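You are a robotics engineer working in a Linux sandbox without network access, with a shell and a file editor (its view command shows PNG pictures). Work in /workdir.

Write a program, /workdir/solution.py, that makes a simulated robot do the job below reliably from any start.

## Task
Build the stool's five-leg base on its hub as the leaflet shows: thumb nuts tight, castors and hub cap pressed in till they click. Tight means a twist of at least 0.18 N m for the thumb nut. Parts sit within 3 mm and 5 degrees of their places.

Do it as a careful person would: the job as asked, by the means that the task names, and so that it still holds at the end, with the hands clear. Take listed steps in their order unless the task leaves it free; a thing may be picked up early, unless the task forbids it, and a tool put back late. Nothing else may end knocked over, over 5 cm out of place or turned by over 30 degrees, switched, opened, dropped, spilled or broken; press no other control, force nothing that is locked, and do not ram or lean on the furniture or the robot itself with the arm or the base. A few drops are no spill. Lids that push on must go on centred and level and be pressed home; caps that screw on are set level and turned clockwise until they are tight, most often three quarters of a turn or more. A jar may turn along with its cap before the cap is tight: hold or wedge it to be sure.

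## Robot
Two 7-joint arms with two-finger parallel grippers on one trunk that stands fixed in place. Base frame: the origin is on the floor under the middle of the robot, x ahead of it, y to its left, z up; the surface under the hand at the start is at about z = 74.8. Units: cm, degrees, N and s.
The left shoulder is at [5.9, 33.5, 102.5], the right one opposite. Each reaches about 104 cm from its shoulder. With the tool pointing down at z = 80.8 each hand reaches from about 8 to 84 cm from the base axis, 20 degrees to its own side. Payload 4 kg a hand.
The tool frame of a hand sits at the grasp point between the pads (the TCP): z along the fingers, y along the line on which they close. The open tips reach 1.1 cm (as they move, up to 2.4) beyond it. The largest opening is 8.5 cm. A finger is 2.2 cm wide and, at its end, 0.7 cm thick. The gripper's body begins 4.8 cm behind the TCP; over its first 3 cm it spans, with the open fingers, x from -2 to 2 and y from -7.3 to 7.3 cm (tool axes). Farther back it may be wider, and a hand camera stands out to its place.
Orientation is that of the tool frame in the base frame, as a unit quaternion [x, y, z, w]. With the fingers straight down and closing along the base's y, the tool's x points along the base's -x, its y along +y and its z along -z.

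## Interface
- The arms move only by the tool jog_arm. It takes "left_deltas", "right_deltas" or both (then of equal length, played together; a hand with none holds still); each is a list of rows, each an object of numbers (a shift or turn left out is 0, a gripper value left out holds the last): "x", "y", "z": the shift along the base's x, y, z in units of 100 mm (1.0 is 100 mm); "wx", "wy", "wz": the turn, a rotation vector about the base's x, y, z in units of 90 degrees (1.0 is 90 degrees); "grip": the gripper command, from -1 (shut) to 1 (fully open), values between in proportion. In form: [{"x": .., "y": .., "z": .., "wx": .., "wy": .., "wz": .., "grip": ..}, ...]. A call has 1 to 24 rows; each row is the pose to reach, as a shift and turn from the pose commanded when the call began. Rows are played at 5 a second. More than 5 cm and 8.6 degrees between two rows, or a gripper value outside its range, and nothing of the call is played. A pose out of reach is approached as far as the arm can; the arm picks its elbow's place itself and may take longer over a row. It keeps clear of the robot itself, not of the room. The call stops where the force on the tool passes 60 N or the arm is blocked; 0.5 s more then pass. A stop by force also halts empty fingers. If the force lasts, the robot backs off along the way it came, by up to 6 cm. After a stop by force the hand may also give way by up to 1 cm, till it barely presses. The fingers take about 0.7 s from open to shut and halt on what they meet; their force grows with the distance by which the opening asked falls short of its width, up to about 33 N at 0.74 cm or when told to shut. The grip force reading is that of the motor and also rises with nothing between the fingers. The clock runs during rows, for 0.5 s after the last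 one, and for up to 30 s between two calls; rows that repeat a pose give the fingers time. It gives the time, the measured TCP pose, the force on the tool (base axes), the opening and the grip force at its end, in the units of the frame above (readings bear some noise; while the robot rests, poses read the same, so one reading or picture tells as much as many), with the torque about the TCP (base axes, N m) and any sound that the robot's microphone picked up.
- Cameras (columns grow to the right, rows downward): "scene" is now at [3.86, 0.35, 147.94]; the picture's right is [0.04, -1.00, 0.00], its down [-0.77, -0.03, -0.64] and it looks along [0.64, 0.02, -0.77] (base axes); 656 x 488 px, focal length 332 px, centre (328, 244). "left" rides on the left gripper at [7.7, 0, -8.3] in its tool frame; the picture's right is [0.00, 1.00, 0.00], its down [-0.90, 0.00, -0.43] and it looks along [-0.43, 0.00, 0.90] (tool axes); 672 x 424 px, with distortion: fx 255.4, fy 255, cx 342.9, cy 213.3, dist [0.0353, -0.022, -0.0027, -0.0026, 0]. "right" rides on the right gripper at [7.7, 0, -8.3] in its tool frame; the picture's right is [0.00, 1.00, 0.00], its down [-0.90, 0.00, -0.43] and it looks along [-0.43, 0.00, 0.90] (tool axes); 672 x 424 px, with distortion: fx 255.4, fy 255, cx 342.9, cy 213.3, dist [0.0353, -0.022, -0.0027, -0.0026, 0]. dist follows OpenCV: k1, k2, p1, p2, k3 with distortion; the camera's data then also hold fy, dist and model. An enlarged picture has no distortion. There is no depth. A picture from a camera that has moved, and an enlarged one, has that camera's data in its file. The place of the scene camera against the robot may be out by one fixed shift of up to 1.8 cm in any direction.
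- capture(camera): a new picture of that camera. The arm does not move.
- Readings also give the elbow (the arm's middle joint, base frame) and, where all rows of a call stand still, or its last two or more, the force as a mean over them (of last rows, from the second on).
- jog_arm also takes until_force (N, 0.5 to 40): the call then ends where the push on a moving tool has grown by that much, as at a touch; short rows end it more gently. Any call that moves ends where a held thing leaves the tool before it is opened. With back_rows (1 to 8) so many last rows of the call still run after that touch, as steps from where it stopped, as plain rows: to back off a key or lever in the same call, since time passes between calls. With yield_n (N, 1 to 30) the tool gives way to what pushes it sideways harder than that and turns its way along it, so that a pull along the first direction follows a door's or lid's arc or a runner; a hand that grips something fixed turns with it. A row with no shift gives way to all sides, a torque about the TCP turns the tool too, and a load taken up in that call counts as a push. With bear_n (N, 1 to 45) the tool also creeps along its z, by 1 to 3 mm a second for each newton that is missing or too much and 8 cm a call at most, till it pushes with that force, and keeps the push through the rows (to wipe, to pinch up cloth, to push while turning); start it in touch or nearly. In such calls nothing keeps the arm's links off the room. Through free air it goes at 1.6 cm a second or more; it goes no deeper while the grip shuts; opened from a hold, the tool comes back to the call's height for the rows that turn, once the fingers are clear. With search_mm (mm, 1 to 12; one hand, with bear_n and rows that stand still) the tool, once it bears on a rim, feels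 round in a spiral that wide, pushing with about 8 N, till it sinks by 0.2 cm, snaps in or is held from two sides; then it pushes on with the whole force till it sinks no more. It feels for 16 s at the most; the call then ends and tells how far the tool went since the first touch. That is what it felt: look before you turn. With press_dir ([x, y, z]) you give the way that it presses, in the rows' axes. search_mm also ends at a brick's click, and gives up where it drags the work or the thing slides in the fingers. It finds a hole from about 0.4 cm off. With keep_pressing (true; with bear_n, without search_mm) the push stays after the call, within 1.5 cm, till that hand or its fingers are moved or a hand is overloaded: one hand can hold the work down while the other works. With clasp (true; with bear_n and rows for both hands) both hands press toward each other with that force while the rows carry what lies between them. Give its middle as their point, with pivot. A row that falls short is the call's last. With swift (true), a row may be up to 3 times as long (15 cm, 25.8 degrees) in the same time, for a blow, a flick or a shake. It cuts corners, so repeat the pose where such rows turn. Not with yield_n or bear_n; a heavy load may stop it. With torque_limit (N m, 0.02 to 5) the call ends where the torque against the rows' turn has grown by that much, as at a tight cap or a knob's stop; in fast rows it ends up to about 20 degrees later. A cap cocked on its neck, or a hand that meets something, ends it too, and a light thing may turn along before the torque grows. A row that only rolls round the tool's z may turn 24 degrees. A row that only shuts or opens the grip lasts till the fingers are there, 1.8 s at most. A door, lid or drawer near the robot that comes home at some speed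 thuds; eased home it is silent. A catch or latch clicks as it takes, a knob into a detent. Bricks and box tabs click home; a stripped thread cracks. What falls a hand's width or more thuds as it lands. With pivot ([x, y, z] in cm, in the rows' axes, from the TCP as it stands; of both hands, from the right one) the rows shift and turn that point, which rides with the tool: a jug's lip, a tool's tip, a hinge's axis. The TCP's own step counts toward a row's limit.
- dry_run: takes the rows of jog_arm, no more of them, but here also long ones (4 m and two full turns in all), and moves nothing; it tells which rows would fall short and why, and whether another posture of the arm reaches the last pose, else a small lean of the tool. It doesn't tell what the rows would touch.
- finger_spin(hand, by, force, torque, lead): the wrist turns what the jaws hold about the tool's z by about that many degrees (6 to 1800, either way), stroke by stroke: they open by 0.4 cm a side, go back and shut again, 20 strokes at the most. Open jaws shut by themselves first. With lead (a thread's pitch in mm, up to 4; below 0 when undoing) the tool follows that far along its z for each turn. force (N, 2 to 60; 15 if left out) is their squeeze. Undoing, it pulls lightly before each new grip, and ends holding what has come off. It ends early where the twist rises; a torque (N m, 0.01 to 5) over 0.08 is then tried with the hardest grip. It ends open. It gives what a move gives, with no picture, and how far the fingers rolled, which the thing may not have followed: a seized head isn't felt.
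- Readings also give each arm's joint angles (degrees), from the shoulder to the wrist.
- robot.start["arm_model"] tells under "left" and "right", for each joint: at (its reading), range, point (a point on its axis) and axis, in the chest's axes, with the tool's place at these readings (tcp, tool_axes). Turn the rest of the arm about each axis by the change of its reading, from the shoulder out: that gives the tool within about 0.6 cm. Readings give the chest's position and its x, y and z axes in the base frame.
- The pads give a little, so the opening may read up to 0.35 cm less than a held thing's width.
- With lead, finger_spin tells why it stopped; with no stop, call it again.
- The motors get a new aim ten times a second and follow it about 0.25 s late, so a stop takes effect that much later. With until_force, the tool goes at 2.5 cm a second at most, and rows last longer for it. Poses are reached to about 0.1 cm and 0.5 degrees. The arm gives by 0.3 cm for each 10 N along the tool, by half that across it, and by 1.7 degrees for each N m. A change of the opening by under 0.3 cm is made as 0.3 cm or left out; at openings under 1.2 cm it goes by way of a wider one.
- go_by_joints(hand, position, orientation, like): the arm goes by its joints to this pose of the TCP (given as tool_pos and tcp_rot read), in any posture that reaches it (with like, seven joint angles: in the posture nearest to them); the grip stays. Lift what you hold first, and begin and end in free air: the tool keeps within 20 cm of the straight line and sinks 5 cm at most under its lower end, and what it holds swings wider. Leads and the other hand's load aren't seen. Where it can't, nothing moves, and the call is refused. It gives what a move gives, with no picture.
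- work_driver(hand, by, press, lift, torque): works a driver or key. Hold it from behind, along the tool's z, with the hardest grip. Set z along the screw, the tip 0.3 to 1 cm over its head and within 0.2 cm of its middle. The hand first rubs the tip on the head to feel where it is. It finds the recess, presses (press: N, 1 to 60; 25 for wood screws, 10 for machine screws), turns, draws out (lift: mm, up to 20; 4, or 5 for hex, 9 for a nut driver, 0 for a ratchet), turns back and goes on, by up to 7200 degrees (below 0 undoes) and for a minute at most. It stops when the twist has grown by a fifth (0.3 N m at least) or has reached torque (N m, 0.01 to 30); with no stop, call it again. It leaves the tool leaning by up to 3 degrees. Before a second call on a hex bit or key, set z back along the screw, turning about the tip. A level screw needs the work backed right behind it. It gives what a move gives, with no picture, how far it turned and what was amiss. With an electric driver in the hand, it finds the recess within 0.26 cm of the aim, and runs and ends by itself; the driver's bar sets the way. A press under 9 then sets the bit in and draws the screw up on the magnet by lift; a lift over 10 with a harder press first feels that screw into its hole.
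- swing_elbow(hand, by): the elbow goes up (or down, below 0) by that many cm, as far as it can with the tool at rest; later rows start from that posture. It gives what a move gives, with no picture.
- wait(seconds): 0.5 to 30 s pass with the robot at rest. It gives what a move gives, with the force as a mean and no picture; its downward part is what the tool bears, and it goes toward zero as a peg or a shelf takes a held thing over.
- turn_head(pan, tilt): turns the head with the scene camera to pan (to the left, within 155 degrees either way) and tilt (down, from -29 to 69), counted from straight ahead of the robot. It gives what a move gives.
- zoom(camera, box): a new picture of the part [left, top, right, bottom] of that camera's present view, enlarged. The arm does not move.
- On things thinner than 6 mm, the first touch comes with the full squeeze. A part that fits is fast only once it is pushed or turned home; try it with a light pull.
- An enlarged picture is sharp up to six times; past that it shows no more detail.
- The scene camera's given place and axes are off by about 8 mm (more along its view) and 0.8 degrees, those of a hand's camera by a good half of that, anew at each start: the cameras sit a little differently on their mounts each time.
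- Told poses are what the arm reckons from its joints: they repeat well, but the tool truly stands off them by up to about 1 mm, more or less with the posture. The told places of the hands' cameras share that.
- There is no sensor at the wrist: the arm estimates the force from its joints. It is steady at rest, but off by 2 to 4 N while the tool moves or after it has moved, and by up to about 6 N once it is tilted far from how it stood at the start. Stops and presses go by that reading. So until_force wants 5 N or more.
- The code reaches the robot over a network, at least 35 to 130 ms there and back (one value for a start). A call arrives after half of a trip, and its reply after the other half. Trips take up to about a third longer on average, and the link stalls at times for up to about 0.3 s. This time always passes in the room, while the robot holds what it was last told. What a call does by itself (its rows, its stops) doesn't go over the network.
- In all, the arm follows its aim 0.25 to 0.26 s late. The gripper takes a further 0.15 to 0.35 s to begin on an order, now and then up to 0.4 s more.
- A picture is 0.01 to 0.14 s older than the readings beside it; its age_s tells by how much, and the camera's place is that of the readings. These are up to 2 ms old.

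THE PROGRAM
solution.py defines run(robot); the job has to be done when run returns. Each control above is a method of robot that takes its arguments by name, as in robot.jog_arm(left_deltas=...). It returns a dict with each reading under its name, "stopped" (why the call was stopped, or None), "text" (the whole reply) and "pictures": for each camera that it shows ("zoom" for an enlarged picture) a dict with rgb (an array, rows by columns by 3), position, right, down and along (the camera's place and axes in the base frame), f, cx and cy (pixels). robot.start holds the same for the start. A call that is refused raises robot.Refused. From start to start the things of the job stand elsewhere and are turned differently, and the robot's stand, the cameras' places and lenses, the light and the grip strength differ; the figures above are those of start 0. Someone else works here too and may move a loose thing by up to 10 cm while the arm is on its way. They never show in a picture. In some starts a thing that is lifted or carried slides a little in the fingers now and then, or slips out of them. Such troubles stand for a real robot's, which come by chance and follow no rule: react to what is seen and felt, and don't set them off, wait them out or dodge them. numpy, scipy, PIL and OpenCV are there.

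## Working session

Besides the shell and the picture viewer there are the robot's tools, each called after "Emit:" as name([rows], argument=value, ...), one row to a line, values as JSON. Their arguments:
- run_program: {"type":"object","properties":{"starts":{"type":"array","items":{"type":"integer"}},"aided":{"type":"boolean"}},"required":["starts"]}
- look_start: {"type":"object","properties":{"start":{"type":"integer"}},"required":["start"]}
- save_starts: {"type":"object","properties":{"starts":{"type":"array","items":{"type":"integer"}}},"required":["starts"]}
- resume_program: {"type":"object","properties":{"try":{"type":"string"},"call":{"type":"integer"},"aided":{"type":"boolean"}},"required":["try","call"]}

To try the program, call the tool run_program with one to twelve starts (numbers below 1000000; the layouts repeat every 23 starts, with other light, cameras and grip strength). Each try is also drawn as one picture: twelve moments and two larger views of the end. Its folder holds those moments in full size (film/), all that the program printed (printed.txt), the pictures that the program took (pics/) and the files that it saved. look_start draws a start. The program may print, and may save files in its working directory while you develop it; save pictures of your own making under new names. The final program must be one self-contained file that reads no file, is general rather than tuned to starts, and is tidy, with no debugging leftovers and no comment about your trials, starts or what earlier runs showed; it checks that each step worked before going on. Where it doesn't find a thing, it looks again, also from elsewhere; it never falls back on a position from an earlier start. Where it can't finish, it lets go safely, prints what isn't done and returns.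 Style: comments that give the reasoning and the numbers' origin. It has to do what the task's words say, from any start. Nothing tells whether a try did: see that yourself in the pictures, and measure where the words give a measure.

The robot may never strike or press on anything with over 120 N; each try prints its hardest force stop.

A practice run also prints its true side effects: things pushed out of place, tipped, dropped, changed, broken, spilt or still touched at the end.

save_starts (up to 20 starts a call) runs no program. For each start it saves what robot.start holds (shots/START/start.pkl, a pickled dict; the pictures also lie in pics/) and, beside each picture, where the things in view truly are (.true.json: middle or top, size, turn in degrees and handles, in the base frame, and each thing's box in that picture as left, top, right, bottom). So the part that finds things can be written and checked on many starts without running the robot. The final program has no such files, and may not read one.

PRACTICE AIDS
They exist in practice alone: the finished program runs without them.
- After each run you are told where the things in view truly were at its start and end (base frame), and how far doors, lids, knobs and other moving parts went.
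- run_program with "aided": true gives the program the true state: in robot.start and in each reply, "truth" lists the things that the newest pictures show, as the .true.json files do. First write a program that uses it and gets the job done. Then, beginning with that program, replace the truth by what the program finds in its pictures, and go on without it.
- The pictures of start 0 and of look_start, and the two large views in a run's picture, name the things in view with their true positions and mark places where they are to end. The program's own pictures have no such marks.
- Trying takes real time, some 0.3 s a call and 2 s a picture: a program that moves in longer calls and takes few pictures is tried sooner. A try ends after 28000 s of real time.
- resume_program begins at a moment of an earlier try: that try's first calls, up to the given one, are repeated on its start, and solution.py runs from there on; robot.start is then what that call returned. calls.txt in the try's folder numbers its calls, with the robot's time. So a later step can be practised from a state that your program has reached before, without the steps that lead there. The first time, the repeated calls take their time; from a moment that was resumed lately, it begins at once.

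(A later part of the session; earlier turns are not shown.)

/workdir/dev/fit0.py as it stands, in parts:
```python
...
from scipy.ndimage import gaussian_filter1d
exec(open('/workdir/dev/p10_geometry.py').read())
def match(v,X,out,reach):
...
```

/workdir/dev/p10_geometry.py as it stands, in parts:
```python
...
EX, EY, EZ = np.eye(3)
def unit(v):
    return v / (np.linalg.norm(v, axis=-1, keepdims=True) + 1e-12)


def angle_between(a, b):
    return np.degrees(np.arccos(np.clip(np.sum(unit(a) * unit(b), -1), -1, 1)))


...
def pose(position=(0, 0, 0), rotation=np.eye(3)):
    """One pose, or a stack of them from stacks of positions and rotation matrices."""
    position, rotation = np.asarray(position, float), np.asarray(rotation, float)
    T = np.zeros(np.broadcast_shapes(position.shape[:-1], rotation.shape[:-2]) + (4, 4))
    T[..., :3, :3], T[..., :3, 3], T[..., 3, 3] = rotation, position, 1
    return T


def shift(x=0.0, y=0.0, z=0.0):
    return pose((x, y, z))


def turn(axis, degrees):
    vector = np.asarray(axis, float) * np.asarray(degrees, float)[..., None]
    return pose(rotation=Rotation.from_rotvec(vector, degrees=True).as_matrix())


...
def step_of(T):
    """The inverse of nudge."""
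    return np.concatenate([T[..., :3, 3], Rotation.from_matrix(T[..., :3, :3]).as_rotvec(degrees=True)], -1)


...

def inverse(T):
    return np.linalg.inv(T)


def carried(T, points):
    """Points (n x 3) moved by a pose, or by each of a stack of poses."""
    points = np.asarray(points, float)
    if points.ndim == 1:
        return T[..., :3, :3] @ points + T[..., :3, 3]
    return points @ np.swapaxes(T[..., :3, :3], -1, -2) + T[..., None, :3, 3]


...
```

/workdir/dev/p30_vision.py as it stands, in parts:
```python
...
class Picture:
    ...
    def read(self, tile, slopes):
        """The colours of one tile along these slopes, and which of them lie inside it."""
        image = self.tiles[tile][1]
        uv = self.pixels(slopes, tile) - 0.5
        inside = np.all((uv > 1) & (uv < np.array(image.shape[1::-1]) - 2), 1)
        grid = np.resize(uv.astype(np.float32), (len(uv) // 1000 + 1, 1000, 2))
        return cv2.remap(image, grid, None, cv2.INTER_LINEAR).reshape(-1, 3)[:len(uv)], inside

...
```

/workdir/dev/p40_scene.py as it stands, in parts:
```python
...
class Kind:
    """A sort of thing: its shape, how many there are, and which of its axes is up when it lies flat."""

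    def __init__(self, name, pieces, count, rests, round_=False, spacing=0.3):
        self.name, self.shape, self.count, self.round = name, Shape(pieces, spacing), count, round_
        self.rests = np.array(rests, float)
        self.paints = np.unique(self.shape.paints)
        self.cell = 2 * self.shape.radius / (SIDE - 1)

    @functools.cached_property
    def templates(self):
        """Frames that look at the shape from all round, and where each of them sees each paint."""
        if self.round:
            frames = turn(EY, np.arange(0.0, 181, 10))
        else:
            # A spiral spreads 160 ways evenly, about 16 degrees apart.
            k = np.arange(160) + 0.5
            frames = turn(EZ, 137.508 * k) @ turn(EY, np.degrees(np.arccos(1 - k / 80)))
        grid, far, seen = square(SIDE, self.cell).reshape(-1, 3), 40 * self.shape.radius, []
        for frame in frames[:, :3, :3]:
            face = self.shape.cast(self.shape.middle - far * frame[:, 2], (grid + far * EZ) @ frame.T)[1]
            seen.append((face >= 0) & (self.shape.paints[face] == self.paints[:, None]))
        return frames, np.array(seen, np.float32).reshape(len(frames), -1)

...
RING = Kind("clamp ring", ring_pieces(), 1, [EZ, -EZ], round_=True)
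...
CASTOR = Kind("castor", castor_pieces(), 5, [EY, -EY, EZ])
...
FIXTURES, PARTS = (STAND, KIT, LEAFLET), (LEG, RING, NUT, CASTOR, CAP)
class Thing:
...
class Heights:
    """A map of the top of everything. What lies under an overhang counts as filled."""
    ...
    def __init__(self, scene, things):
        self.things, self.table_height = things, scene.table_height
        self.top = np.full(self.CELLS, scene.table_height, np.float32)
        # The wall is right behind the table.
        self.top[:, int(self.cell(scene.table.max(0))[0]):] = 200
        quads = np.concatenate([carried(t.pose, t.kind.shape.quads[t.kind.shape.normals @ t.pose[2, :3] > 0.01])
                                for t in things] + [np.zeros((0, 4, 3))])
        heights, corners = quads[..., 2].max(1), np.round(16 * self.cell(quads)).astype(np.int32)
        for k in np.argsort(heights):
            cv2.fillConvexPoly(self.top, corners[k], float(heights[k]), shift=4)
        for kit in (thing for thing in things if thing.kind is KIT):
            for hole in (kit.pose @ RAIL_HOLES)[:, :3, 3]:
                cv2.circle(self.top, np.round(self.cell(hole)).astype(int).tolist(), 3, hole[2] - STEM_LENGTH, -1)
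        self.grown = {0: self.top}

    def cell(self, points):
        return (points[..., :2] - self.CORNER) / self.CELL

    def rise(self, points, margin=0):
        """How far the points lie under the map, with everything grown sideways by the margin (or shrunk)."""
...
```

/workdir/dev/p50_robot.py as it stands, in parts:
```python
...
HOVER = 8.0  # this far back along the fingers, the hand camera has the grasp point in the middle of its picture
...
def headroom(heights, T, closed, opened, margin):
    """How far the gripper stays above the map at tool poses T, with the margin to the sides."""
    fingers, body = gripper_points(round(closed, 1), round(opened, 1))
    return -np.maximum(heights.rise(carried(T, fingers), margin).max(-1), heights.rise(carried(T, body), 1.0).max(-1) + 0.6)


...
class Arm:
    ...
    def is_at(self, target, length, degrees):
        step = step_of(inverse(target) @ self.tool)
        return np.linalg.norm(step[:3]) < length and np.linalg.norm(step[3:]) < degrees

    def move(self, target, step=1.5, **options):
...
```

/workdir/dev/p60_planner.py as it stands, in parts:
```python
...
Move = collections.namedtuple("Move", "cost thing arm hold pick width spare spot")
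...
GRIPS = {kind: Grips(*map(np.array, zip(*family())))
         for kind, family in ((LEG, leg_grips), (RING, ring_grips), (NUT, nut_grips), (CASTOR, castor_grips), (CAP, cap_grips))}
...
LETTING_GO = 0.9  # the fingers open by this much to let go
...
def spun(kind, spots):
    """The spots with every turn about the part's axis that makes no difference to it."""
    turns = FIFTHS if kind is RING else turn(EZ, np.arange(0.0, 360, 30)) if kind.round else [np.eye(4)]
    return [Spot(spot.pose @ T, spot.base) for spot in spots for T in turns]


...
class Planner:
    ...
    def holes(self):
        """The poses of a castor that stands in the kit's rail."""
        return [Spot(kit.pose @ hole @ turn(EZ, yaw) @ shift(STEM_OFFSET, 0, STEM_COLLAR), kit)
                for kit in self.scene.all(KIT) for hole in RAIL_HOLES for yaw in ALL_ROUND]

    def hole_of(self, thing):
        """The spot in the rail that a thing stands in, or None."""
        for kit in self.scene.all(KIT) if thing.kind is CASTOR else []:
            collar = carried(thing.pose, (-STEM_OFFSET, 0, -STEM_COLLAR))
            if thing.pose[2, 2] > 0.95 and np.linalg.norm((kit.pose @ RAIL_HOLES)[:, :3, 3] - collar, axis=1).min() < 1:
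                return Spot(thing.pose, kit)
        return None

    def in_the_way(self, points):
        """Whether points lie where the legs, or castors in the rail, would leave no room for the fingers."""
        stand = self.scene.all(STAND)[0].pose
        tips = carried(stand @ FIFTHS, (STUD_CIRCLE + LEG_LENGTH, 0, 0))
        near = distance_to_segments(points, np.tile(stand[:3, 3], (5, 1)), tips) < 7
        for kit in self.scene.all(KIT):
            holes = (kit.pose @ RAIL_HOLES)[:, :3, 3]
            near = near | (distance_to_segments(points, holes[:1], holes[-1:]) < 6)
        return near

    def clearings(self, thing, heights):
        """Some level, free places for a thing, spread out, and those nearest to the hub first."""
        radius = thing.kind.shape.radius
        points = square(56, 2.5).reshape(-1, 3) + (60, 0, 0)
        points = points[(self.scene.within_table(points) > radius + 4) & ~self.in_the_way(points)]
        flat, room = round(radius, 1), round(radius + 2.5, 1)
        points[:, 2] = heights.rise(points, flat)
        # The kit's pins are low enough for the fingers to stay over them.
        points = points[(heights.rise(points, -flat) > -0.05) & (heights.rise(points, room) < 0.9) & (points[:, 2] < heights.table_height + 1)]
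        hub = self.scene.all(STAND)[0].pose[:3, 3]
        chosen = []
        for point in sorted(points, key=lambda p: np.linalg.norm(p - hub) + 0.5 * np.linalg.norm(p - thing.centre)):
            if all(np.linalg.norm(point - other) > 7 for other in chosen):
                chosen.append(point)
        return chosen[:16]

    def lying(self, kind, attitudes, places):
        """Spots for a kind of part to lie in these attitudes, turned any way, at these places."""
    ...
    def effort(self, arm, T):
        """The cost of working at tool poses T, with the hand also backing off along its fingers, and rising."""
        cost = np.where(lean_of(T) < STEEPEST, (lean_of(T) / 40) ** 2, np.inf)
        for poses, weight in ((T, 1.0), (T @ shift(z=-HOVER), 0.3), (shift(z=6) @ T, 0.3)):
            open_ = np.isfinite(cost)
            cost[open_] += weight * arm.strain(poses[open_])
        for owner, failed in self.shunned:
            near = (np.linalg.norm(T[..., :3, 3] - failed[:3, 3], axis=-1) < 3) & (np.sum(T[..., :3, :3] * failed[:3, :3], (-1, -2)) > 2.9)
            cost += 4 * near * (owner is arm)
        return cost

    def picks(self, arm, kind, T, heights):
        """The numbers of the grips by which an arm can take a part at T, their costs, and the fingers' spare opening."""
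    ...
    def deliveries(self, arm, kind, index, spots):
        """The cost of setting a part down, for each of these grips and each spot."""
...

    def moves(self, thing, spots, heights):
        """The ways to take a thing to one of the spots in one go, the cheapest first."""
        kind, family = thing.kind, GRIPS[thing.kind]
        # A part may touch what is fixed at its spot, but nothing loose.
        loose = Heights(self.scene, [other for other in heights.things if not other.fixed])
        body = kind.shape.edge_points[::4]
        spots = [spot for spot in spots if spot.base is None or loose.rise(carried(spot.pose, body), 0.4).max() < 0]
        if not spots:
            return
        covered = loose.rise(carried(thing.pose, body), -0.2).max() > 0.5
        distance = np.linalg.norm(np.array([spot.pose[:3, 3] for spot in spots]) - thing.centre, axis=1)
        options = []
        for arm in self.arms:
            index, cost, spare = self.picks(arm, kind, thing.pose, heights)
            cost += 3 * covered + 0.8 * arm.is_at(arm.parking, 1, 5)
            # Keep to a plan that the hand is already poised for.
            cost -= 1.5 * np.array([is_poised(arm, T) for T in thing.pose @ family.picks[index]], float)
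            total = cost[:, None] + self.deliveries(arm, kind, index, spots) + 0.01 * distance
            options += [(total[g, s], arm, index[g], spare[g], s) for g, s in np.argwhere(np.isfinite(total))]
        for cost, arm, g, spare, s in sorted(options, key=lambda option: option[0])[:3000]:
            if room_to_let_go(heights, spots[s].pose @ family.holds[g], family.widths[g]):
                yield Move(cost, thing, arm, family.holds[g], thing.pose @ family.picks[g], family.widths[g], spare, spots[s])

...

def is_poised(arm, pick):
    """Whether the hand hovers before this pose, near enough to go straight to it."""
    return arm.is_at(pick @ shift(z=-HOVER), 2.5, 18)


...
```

```bash
cd /workdir; python - <<'E'
p='/workdir/dev/p40_scene.py'; s=open(p).read()
s=s.replace("        self.things, self.table_height = things, scene.table_height\n","        self.scene, self.things, self.table_height = scene, things, scene.table_height\n")
s=s.replace('''    def cell(self, points):
''','''    @functools.cached_property
    def loose(self):
        """The same map without the fixed things."""
        return Heights(self.scene, [thing for thing in self.things if not thing.fixed])

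    def cell(self, points):
''')
open(p,'w').write(s)
p='/workdir/dev/p60_planner.py'; s=open(p).read()
s=s.replace("def in_the_way(self, points):","def in_the_way(self, points, margin=0):").replace("tips) < 7\n","tips) < 6.5 + margin\n").replace("holes[-1:]) < 6)","holes[-1:]) < 5.5 + margin)").replace("~self.in_the_way(points)]","~self.in_the_way(points, 1)]")
a=s.index('    def moves(self'); b=s.index('def is_poised')
s=s[:a]+'''    def moves(self, thing, spots, heights, now=True):
        """The ways to take a thing to one of the spots in one go, the cheapest first.

        If that isn't for now, what stands at the spots is left out of account.
        """
        kind, family = thing.kind, GRIPS[thing.kind]
        body = kind.shape.edge_points[::4]
        if now and spots and spots[0].base:
            # A part may touch what is fixed at its spot, but nothing loose.
            rises = heights.loose.rise(carried(np.array([spot.pose for spot in spots]), body), 0.4).max(1)
            spots = [spot for spot, rise in zip(spots, rises) if rise < 0]
        if not spots:
            return
        covered = heights.loose.rise(carried(thing.pose, body), -0.2).max() > 0.5
        distance = np.linalg.norm(np.array([spot.pose[:3, 3] for spot in spots]) - thing.centre, axis=1)
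        options = []
        for arm in self.arms:
            index, cost, spare = self.picks(arm, kind, thing.pose, heights)
            cost += 3 * covered + 0.8 * arm.is_at(arm.parking, 1, 5)
            # Keep to a plan that the hand is already poised for.
            cost -= 1.5 * is_poised(arm, thing.pose @ family.picks[index])
            total = cost[:, None] + self.deliveries(arm, kind, index, spots) + 0.01 * distance
            options += [(total[g, s], arm, index[g], spare[g], s) for g, s in np.argwhere(np.isfinite(total))]
        for cost, arm, g, spare, s in sorted(options, key=lambda option: option[0])[:2000]:
            if not now or room_to_let_go(heights, spots[s].pose @ family.holds[g], family.widths[g]):
                yield Move(cost, thing, arm, family.holds[g], thing.pose @ family.picks[g], family.widths[g], spare, spots[s])

    def direct(self, thing, spots, *without):
        return next(self.moves(thing, spots, self.heights(thing, *without)), None)

    def by_way_of(self, thing, stops, spots, now):
        """The move to one of the stops that is best when the move on to one of the spots is counted too."""
        heights, best, tried = self.heights(thing), None, set()
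        for move in self.moves(thing, stops, heights):
            if len(tried) >= (25 if best else 120) or (best and move.cost > best.cost):
                break
            if id(move.spot) not in tried:
                tried.add(id(move.spot))
                onward = next(self.moves(Thing(thing.kind, move.spot.pose), spots, heights, now), None)
                if onward:
                    best = cheapest([best, move._replace(cost=move.cost + onward.cost)])
        return best

    def stage(self, thing, now):
        """A move that brings a thing nearer to being seated: to the rail, to a free place, or more upright."""
        kind, seats = thing.kind, spun(thing.kind, self.seats(thing.kind))
        move = kind is CASTOR and self.by_way_of(thing, self.holes(), seats, now)
        if move:
            return move
        places = self.clearings(thing, self.heights(thing))
        stops = self.lying(kind, [turn(EX, 90), turn(EX, -90)] if kind is CASTOR else [np.eye(4)], places)
        move = self.by_way_of(thing, stops, self.holes() if kind is CASTOR else seats, now)
        if move:
            return move._replace(cost=move.cost + 3 * (kind is CASTOR))
        # Let go of it tipped as far toward upright as the arm can manage, and it falls on that way.
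        attitude, tilt = pose(rotation=thing.pose[:3, :3]), angle_between(thing.pose[:3, 2], EZ)
        axes = [unit(np.cross(attitude[:3, 2], EZ))] if tilt < 150 else (attitude @ turn(EZ, np.arange(0.0, 360, 45)))[:, :3, 0]
        for by in (angle for angle in (105, 90, 75, 60, 45) if angle < tilt):
            move = self.direct(thing, self.lying(kind, turn(axes, np.full(len(axes), by)) @ attitude, places[:4]))
            if move:
                return move._replace(cost=move.cost + 12)
        return None

    def unblock(self, things, spots):
        """A move that takes away a loose thing which keeps one of the things from being taken, or from its spot."""
        for thing in things:
            places = np.array([thing.centre] + [spot.pose[:3, 3] for spot in spots])
            distance = {other: np.linalg.norm(places - other.centre, axis=1).min() for other in self.scene.loose() if other is not thing}
            for other in sorted(distance, key=distance.get)[:3]:
                if distance[other] < 15 and ((spots and self.direct(thing, spots, other)) or self.hems_in(other, thing)):
                    move = self.stage(other, False)
                    if move:
                        return move
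        return None

    def hems_in(self, other, thing):
        """Whether there are far more ways to take a thing once the other is gone."""
        counts = [sum(len(self.picks(arm, thing.kind, thing.pose, heights)[0]) for arm in self.arms)
                  for heights in (self.heights(thing), self.heights(thing, other))]
        return counts[1] > 2 * counts[0]

    def next_move(self, kind):
        """The next move toward seating one more part of this kind, or None if there is none."""
        # Things are cleared away while the legs don't yet hem them in; the small ones first, before the rail fills.
        clutter = [thing for thing in self.scene.loose() if thing.kind in PARTS[PARTS.index(kind) + 1:]
                   and thing.kind is not RING and self.in_the_way(thing.centre) and not self.hole_of(thing)]
        things, spots = self.scene.loose(kind), spun(kind, self.seats(kind))
        return (cheapest(self.stage(thing, False) for thing in clutter if thing.kind is not CASTOR)
                or cheapest(self.stage(thing, False) for thing in clutter if thing.kind is CASTOR)
                or cheapest(self.direct(thing, spots) for thing in things)
                or cheapest(self.stage(thing, True) for thing in things)
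                or self.unblock(clutter, []) or self.unblock(things, spots))


def cheapest(moves):
    return min(filter(None, moves), key=lambda move: move.cost, default=None)


def is_poised(arm, picks):
    """Whether the hand hovers before these poses, near enough to go straight to them."""
    return are_near(picks @ shift(z=-HOVER), arm.tool, 2.5, 18)


def room_to_let_go(heights, T, width):
    poses = np.stack([T, T @ shift(z=-HOVER / 2), T @ shift(z=-HOVER)])
    return headroom(heights, poses, width, width + LETTING_GO, 0.2).min() > 0
'''
s=s.replace('''            near = (np.linalg.norm(T[..., :3, 3] - failed[:3, 3], axis=-1) < 3) & (np.sum(T[..., :3, :3] * failed[:3, :3], (-1, -2)) > 2.9)
            cost += 4 * near * (owner is arm)
''','''            cost += 4 * (owner is arm) * are_near(T, failed, 3, 20)
''')
open(p,'w').write(s)
p='/workdir/dev/p10_geometry.py'; s=open(p).read()
s=s.replace('''def inverse(T):
''','''def are_near(poses, T, length, degrees):
    """Whether a pose, or each of a stack, is within so many cm and degrees of T."""
    trace = np.sum(poses[..., :3, :3] * T[:3, :3], (-1, -2))
    return (np.linalg.norm(poses[..., :3, 3] - T[:3, 3], axis=-1) < length) & (trace > 1 + 2 * np.cos(np.radians(degrees)))


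def inverse(T):
''')
open(p,'w').write(s)
p='/workdir/dev/p50_robot.py'; s=open(p).read()
s=s.replace('''        step = step_of(inverse(target) @ self.tool)
        return np.linalg.norm(step[:3]) < length and np.linalg.norm(step[3:]) < degrees
''','''        return bool(are_near(self.tool, target, length, degrees))
''')
open(p,'w').write(s)
E
python tmp/t9.py v 1;  python tmp/t9.py 5
```

```text
1 29 moves 26s
    hub cap   r [ 62. -24.]->[ 66. -24.] - c1.9 sp2.0 w4.7 lean 0/0 t4.8
    thumb nut r [ 40. -27.]->[ 39. -24.] - c0.3 sp2.0 w2.6 lean 0/0 t2.2
    castor    r [62. -9.]->[ 78. -43.] - c7.6 sp2.0 w4.3 lean 15/15 t3.2
    castor    l [58.  3.]->[58. 33.] - c8.5 sp2.0 w4.3 lean 0/0 t2.8
    castor    l [43. -3.]->[69. 35.] - c8.6 sp2.0 w4.3 lean 0/0 t1.9
    castor    l [ 48. -15.]->[40. 40.] - c9.1 sp2.0 w4.3 lean 0/0 t1.2
    castor    r [73. -7.]->[ 66. -58.] - c10.0 sp2.0 w4.8 lean 27/30 t0.5
    leg       r [38. 26.]->[47. -2.] hub c0.3 sp2.0 w3.0 lean 0/0 t1.0
    leg       l [50. 28.]->[53. -0.] hub c1.1 sp2.0 w3.0 lean 0/0 t0.7
    leg       l [66. 26.]->[48. -8.] hub c0.4 sp2.0 w3.0 lean 0/0 t0.6
    leg       l [68.  8.]->[57. -5.] hub c1.4 sp2.0 w3.0 lean 0/0 t0.5
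    leg       r [41. 11.]->[ 53. -10.] hub c4.1 sp2.0 w3.0 lean 12/0 t0.4
    clamp ring r [ 46. -43.]->[52. -5.] hub c0.6 sp2.0 w5.7 lean 7/0 t0.0
    thumb nut r [ 46. -22.]->[48. -8.] hub c0.1 sp2.0 w2.6 lean 0/0 t0.5
    thumb nut r [ 39. -24.]->[ 53. -10.] hub c0.2 sp2.0 w2.6 lean 0/0 t0.3
    thumb nut r [ 61. -50.]->[57. -5.] hub c0.5 sp2.0 w2.6 lean 0/0 t0.2
    thumb nut r [ 58. -60.]->[47. -2.] hub c0.6 sp2.0 w2.6 lean 0/0 t0.1
    thumb nut r [ 71. -48.]->[53. -0.] hub c0.6 sp2.0 w2.6 lean 0/0 t0.0
    castor    r [ 79. -44.]->[ 67. -31.] kit c3.1 sp2.0 w4.8 lean 45/45 t1.2
    castor    r [ 67. -31.]->[ 58. -24.] leg c0.1 sp2.0 w4.4 lean 0/0 t0.1
    castor    r [ 66. -56.]->[ 44. -32.] kit c3.3 sp2.0 w4.8 lean 45/45 t1.2
    castor    r [ 44. -31.]->[ 36. -17.] leg c0.2 sp2.0 w4.4 lean 0/0 t0.1
    castor    r [59. 34.]->[ 44. -30.] kit c3.8 sp2.0 w4.8 lean 45/45 t0.9
    castor    r [ 44. -30.]->[36.  6.] leg c0.4 sp2.0 w4.4 lean 0/0 t0.1
    castor    l [69. 36.]->[ 54. -29.] kit c5.6 sp2.0 w4.8 lean 45/45 t0.7
    castor    r [ 54. -29.]->[71. -5.] leg c1.9 sp2.0 w4.4 lean 15/15 t0.1
    castor    l [39. 39.]->[ 46. -29.] kit c6.0 sp2.0 w4.8 lean 45/45 t0.4
    castor    l [ 46. -29.]->[57. 14.] leg c1.4 sp2.0 w4.4 lean 15/15 t0.0
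    hub cap   r [ 66. -24.]->[52. -5.] hub c1.0 sp2.0 w4.7 lean 0/0 t0.2
0 28 moves 23s
    castor    l [57. 11.]->[66. 23.] - c7.9 sp2.0 w4.3 lean 0/0 t0.7
    castor    l [ 63. -11.]->[71. 15.] - c7.8 sp2.0 w4.3 lean 15/15 t1.4
    castor    r [ 73. -24.]->[ 64. -35.] - c8.4 sp2.0 w4.8 lean 15/15 t0.7
1 29 moves 27s
    castor    r [62. -9.]->[ 78. -43.] - c7.6 sp2.0 w4.3 lean 15/15 t3.4
    castor    l [58.  3.]->[58. 33.] - c8.5 sp2.0 w4.3 lean 0/0 t2.8
    castor    l [43. -3.]->[69. 35.] - c8.6 sp2.0 w4.3 lean 0/0 t2.3
    castor    l [ 48. -15.]->[40. 40.] - c9.1 sp2.0 w4.3 lean 0/0 t1.4
    castor    r [73. -7.]->[ 66. -58.] - c10.0 sp2.0 w4.8 lean 27/30 t0.6
    castor    l [69. 36.]->[ 54. -29.] kit c5.6 sp2.0 w4.8 lean 45/45 t0.7
    castor    l [39. 39.]->[ 46. -29.] kit c6.0 sp2.0 w4.8 lean 45/45 t0.3
2 28 moves 22s
    castor    l [ 42. -11.]->[ 47. -24.] kit c5.7 sp1.3 w4.8 lean 45/45 t2.4
    castor    l [ 56. -21.]->[64. 15.] - c7.9 sp2.0 w4.3 lean 17/0 t2.3
    castor    l [57. -1.]->[61. 35.] - c8.7 sp2.0 w4.3 lean 0/0 t1.6
    castor    l [ 50. -12.]->[68. 45.] - c8.7 sp2.0 w4.3 lean 0/0 t0.7
    castor    r [ 65. -15.]->[ 42. -26.] kit c9.6 sp0.6 w4.8 lean 45/45 t0.5
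3 29 moves 20s
    castor    l [ 36. -15.]->[61. 40.] - c7.7 sp2.0 w4.8 lean 14/0 t1.4
    castor    l [46. 11.]->[53. 47.] - c8.9 sp2.0 w4.3 lean 0/0 t0.7
    castor    l [ 49. -10.]->[71. 20.] - c7.0 sp2.0 w4.8 lean 15/15 t1.6
    castor    r [ 67. -11.]->[ 69. -10.] - c7.1 sp2.0 w4.8 lean 0/0 t0.8
    castor    l [ 69. -11.]->[ 68. -22.] kit c5.6 sp2.0 w4.8 lean 45/45 t0.4
4 31 moves 33s
    thumb nut l [54. -9.]->[ 56. -31.] - c14.9 sp2.0 w2.6 lean 28/47 t0.3
    castor    l [58. -0.]->[70. 47.] - c8.5 sp2.0 w4.3 lean 0/0 t0.7
    castor    r [ 63. -24.]->[ 67. -28.] - c7.0 sp2.0 w4.8 lean 0/0 t3.2
    castor    r [45. -6.]->[ 69. -30.] - c6.9 sp2.0 w4.8 lean 0/0 t2.6
    castor    r [74. -7.]->[ 69. -30.] - c7.5 sp2.0 w4.3 lean 15/15 t1.3
    castor    l [74. 19.]->[64. 40.] - c7.7 sp2.0 w4.8 lean 15/15 t0.7
5 29 moves 20s
    castor    l [ 61. -22.]->[78. 35.] - c8.6 sp2.0 w4.3 lean 15/15 t1.3
    castor    r [ 64. -11.]->[ 49. -55.] - c10.4 sp2.0 w4.3 lean 0/0 t0.6
    castor    l [79. 34.]->[ 49. -26.] kit c6.4 sp2.0 w4.8 lean 45/45 t1.0
    castor    r [ 85. -26.]->[54. 20.] - c9.4 sp2.0 w4.8 lean 30/30 t0.7
    castor    l [54. 19.]->[ 57. -26.] kit c7.2 sp2.0 w4.8 lean 45/45 t0.3
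6 27 moves 17s
    castor    l [ 30. -17.]->[ 46. -24.] kit c6.1 sp2.0 w4.8 lean 45/45 t2.2
    castor    l [ 55. -12.]->[71. 30.] - c7.5 sp2.0 w4.8 lean 0/0 t2.0
    castor    l [ 44. -13.]->[68. 40.] - c8.0 sp1.3 w4.8 lean 0/0 t1.3
    castor    l [ 43. -20.]->[60. 47.] - c11.8 sp1.3 w4.8 lean 0/0 t0.7
    castor    r [ 52. -50.]->[ 41. -26.] kit c6.3 sp2.0 w4.8 lean 45/45 t0.4
7 30 moves 44s
    castor    l [71. 10.]->[54. -8.] kit c5.7 sp0.8 w4.8 lean 45/45 t1.2
    castor    l [70. 25.]->[70. 40.] - c6.6 sp2.0 w4.8 lean 0/0 t0.9
    castor    r [ 77. -15.]->[ 46. -10.] kit c7.5 sp1.3 w4.8 lean 45/45 t0.3
    castor    l [44. 15.]->[50. 37.] - c8.3 sp2.0 w4.3 lean 14/15 t1.7
    castor    l [81. -3.]->[58. 37.] - c10.7 sp2.0 w4.3 lean 36/30 t0.8
    castor    r [59. 39.]->[57. -9.] kit c6.5 sp2.0 w4.8 lean 45/45 t0.5
    STUCK hub cap[array([ 75., -23.,  76.])]
8 29 moves 23s
    castor    l [62.  2.]->[69. 15.] - c6.5 sp2.0 w4.8 lean 0/0 t1.5
    castor    l [42. -3.]->[70. 35.] - c8.5 sp2.0 w4.3 lean 0/0 t0.8
    castor    r [ 57. -30.]->[ 65. -38.] - c8.0 sp2.0 w4.8 lean 0/0 t1.3
    castor    r [ 68. -11.]->[ 69. -12.] - c13.8 sp2.0 w4.4 lean 6/51 t0.5
    castor    l [ 69. -14.]->[69. 14.] - c16.4 sp2.0 w4.4 lean 24/51 t0.4
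9 28 moves 18s
    castor    r [ 63. -11.]->[ 53. -53.] - c7.3 sp2.0 w4.8 lean 0/0 t2.2
    castor    r [65. -2.]->[ 41. -53.] - c8.5 sp2.0 w4.3 lean 0/0 t1.4
    castor    l [53. -9.]->[68. 45.] - c10.3 sp2.0 w4.3 lean 0/0 t0.7
    castor    l [69. 44.]->[ 48. -24.] kit c5.7 sp2.0 w4.8 lean 45/45 t1.0
    castor    r [ 78. -46.]->[ 69. -37.] - c8.6 sp2.0 w4.8 lean 15/15 t0.7
10 36 moves 40s
    thumb nut r [ 48. -16.]->[ 48. -18.] - c13.7 sp2.0 w2.6 lean 0/45 t2.4
    hub cap   l [ 56. -21.]->[73. 20.] - c18.7 sp0.8 w4.7 lean 48/46 t1.2
    castor    r [49. -2.]->[ 61. -26.] kit c6.3 sp1.3 w4.8 lean 45/45 t2.5
    castor    r [ 68. -22.]->[ 63. -53.] - c8.3 sp2.0 w4.3 lean 17/0 t2.2
    castor    r [ 59. -10.]->[ 73. -52.] - c8.4 sp2.0 w4.3 lean 15/15 t1.3
    castor    r [51.  7.]->[ 53. -53.] - c8.8 sp2.0 w4.3 lean 0/0 t0.7
    thumb nut r [ 49. -19.]->[ 49. -20.] - c14.9 sp2.0 w2.6 lean 33/47 t0.8
    castor    r [ 64. -51.]->[ 46. -25.] kit c5.3 sp2.0 w4.8 lean 45/45 t1.1
    castor    r [ 68. -39.]->[ 66. -53.] - c8.0 sp2.0 w4.8 lean 0/0 t0.7
    castor    r [ 66. -51.]->[ 79. -25.] kit c5.7 sp2.0 w4.8 lean 45/45 t0.4
    hub cap   r [74. 19.]->[59. 21.] - c20.8 sp0.6 w4.7 lean 51/45 t0.5
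11 10 moves 14s
    castor    r [ 66. -12.]->[ 63. -53.] - c6.8 sp2.0 w4.8 lean 0/0 t2.9
    castor    r [46. -8.]->[ 73. -52.] - c8.0 sp2.0 w4.3 lean 15/15 t2.1
    castor    r [ 69. -22.]->[ 53. -55.] - c8.7 sp2.0 w4.3 lean 17/0 t1.3
    castor    r [80. -7.]->[50. 25.] - c9.6 sp1.3 w4.3 lean 30/30 t1.0
    STUCK leg[array([81., 18., 76.])]
```

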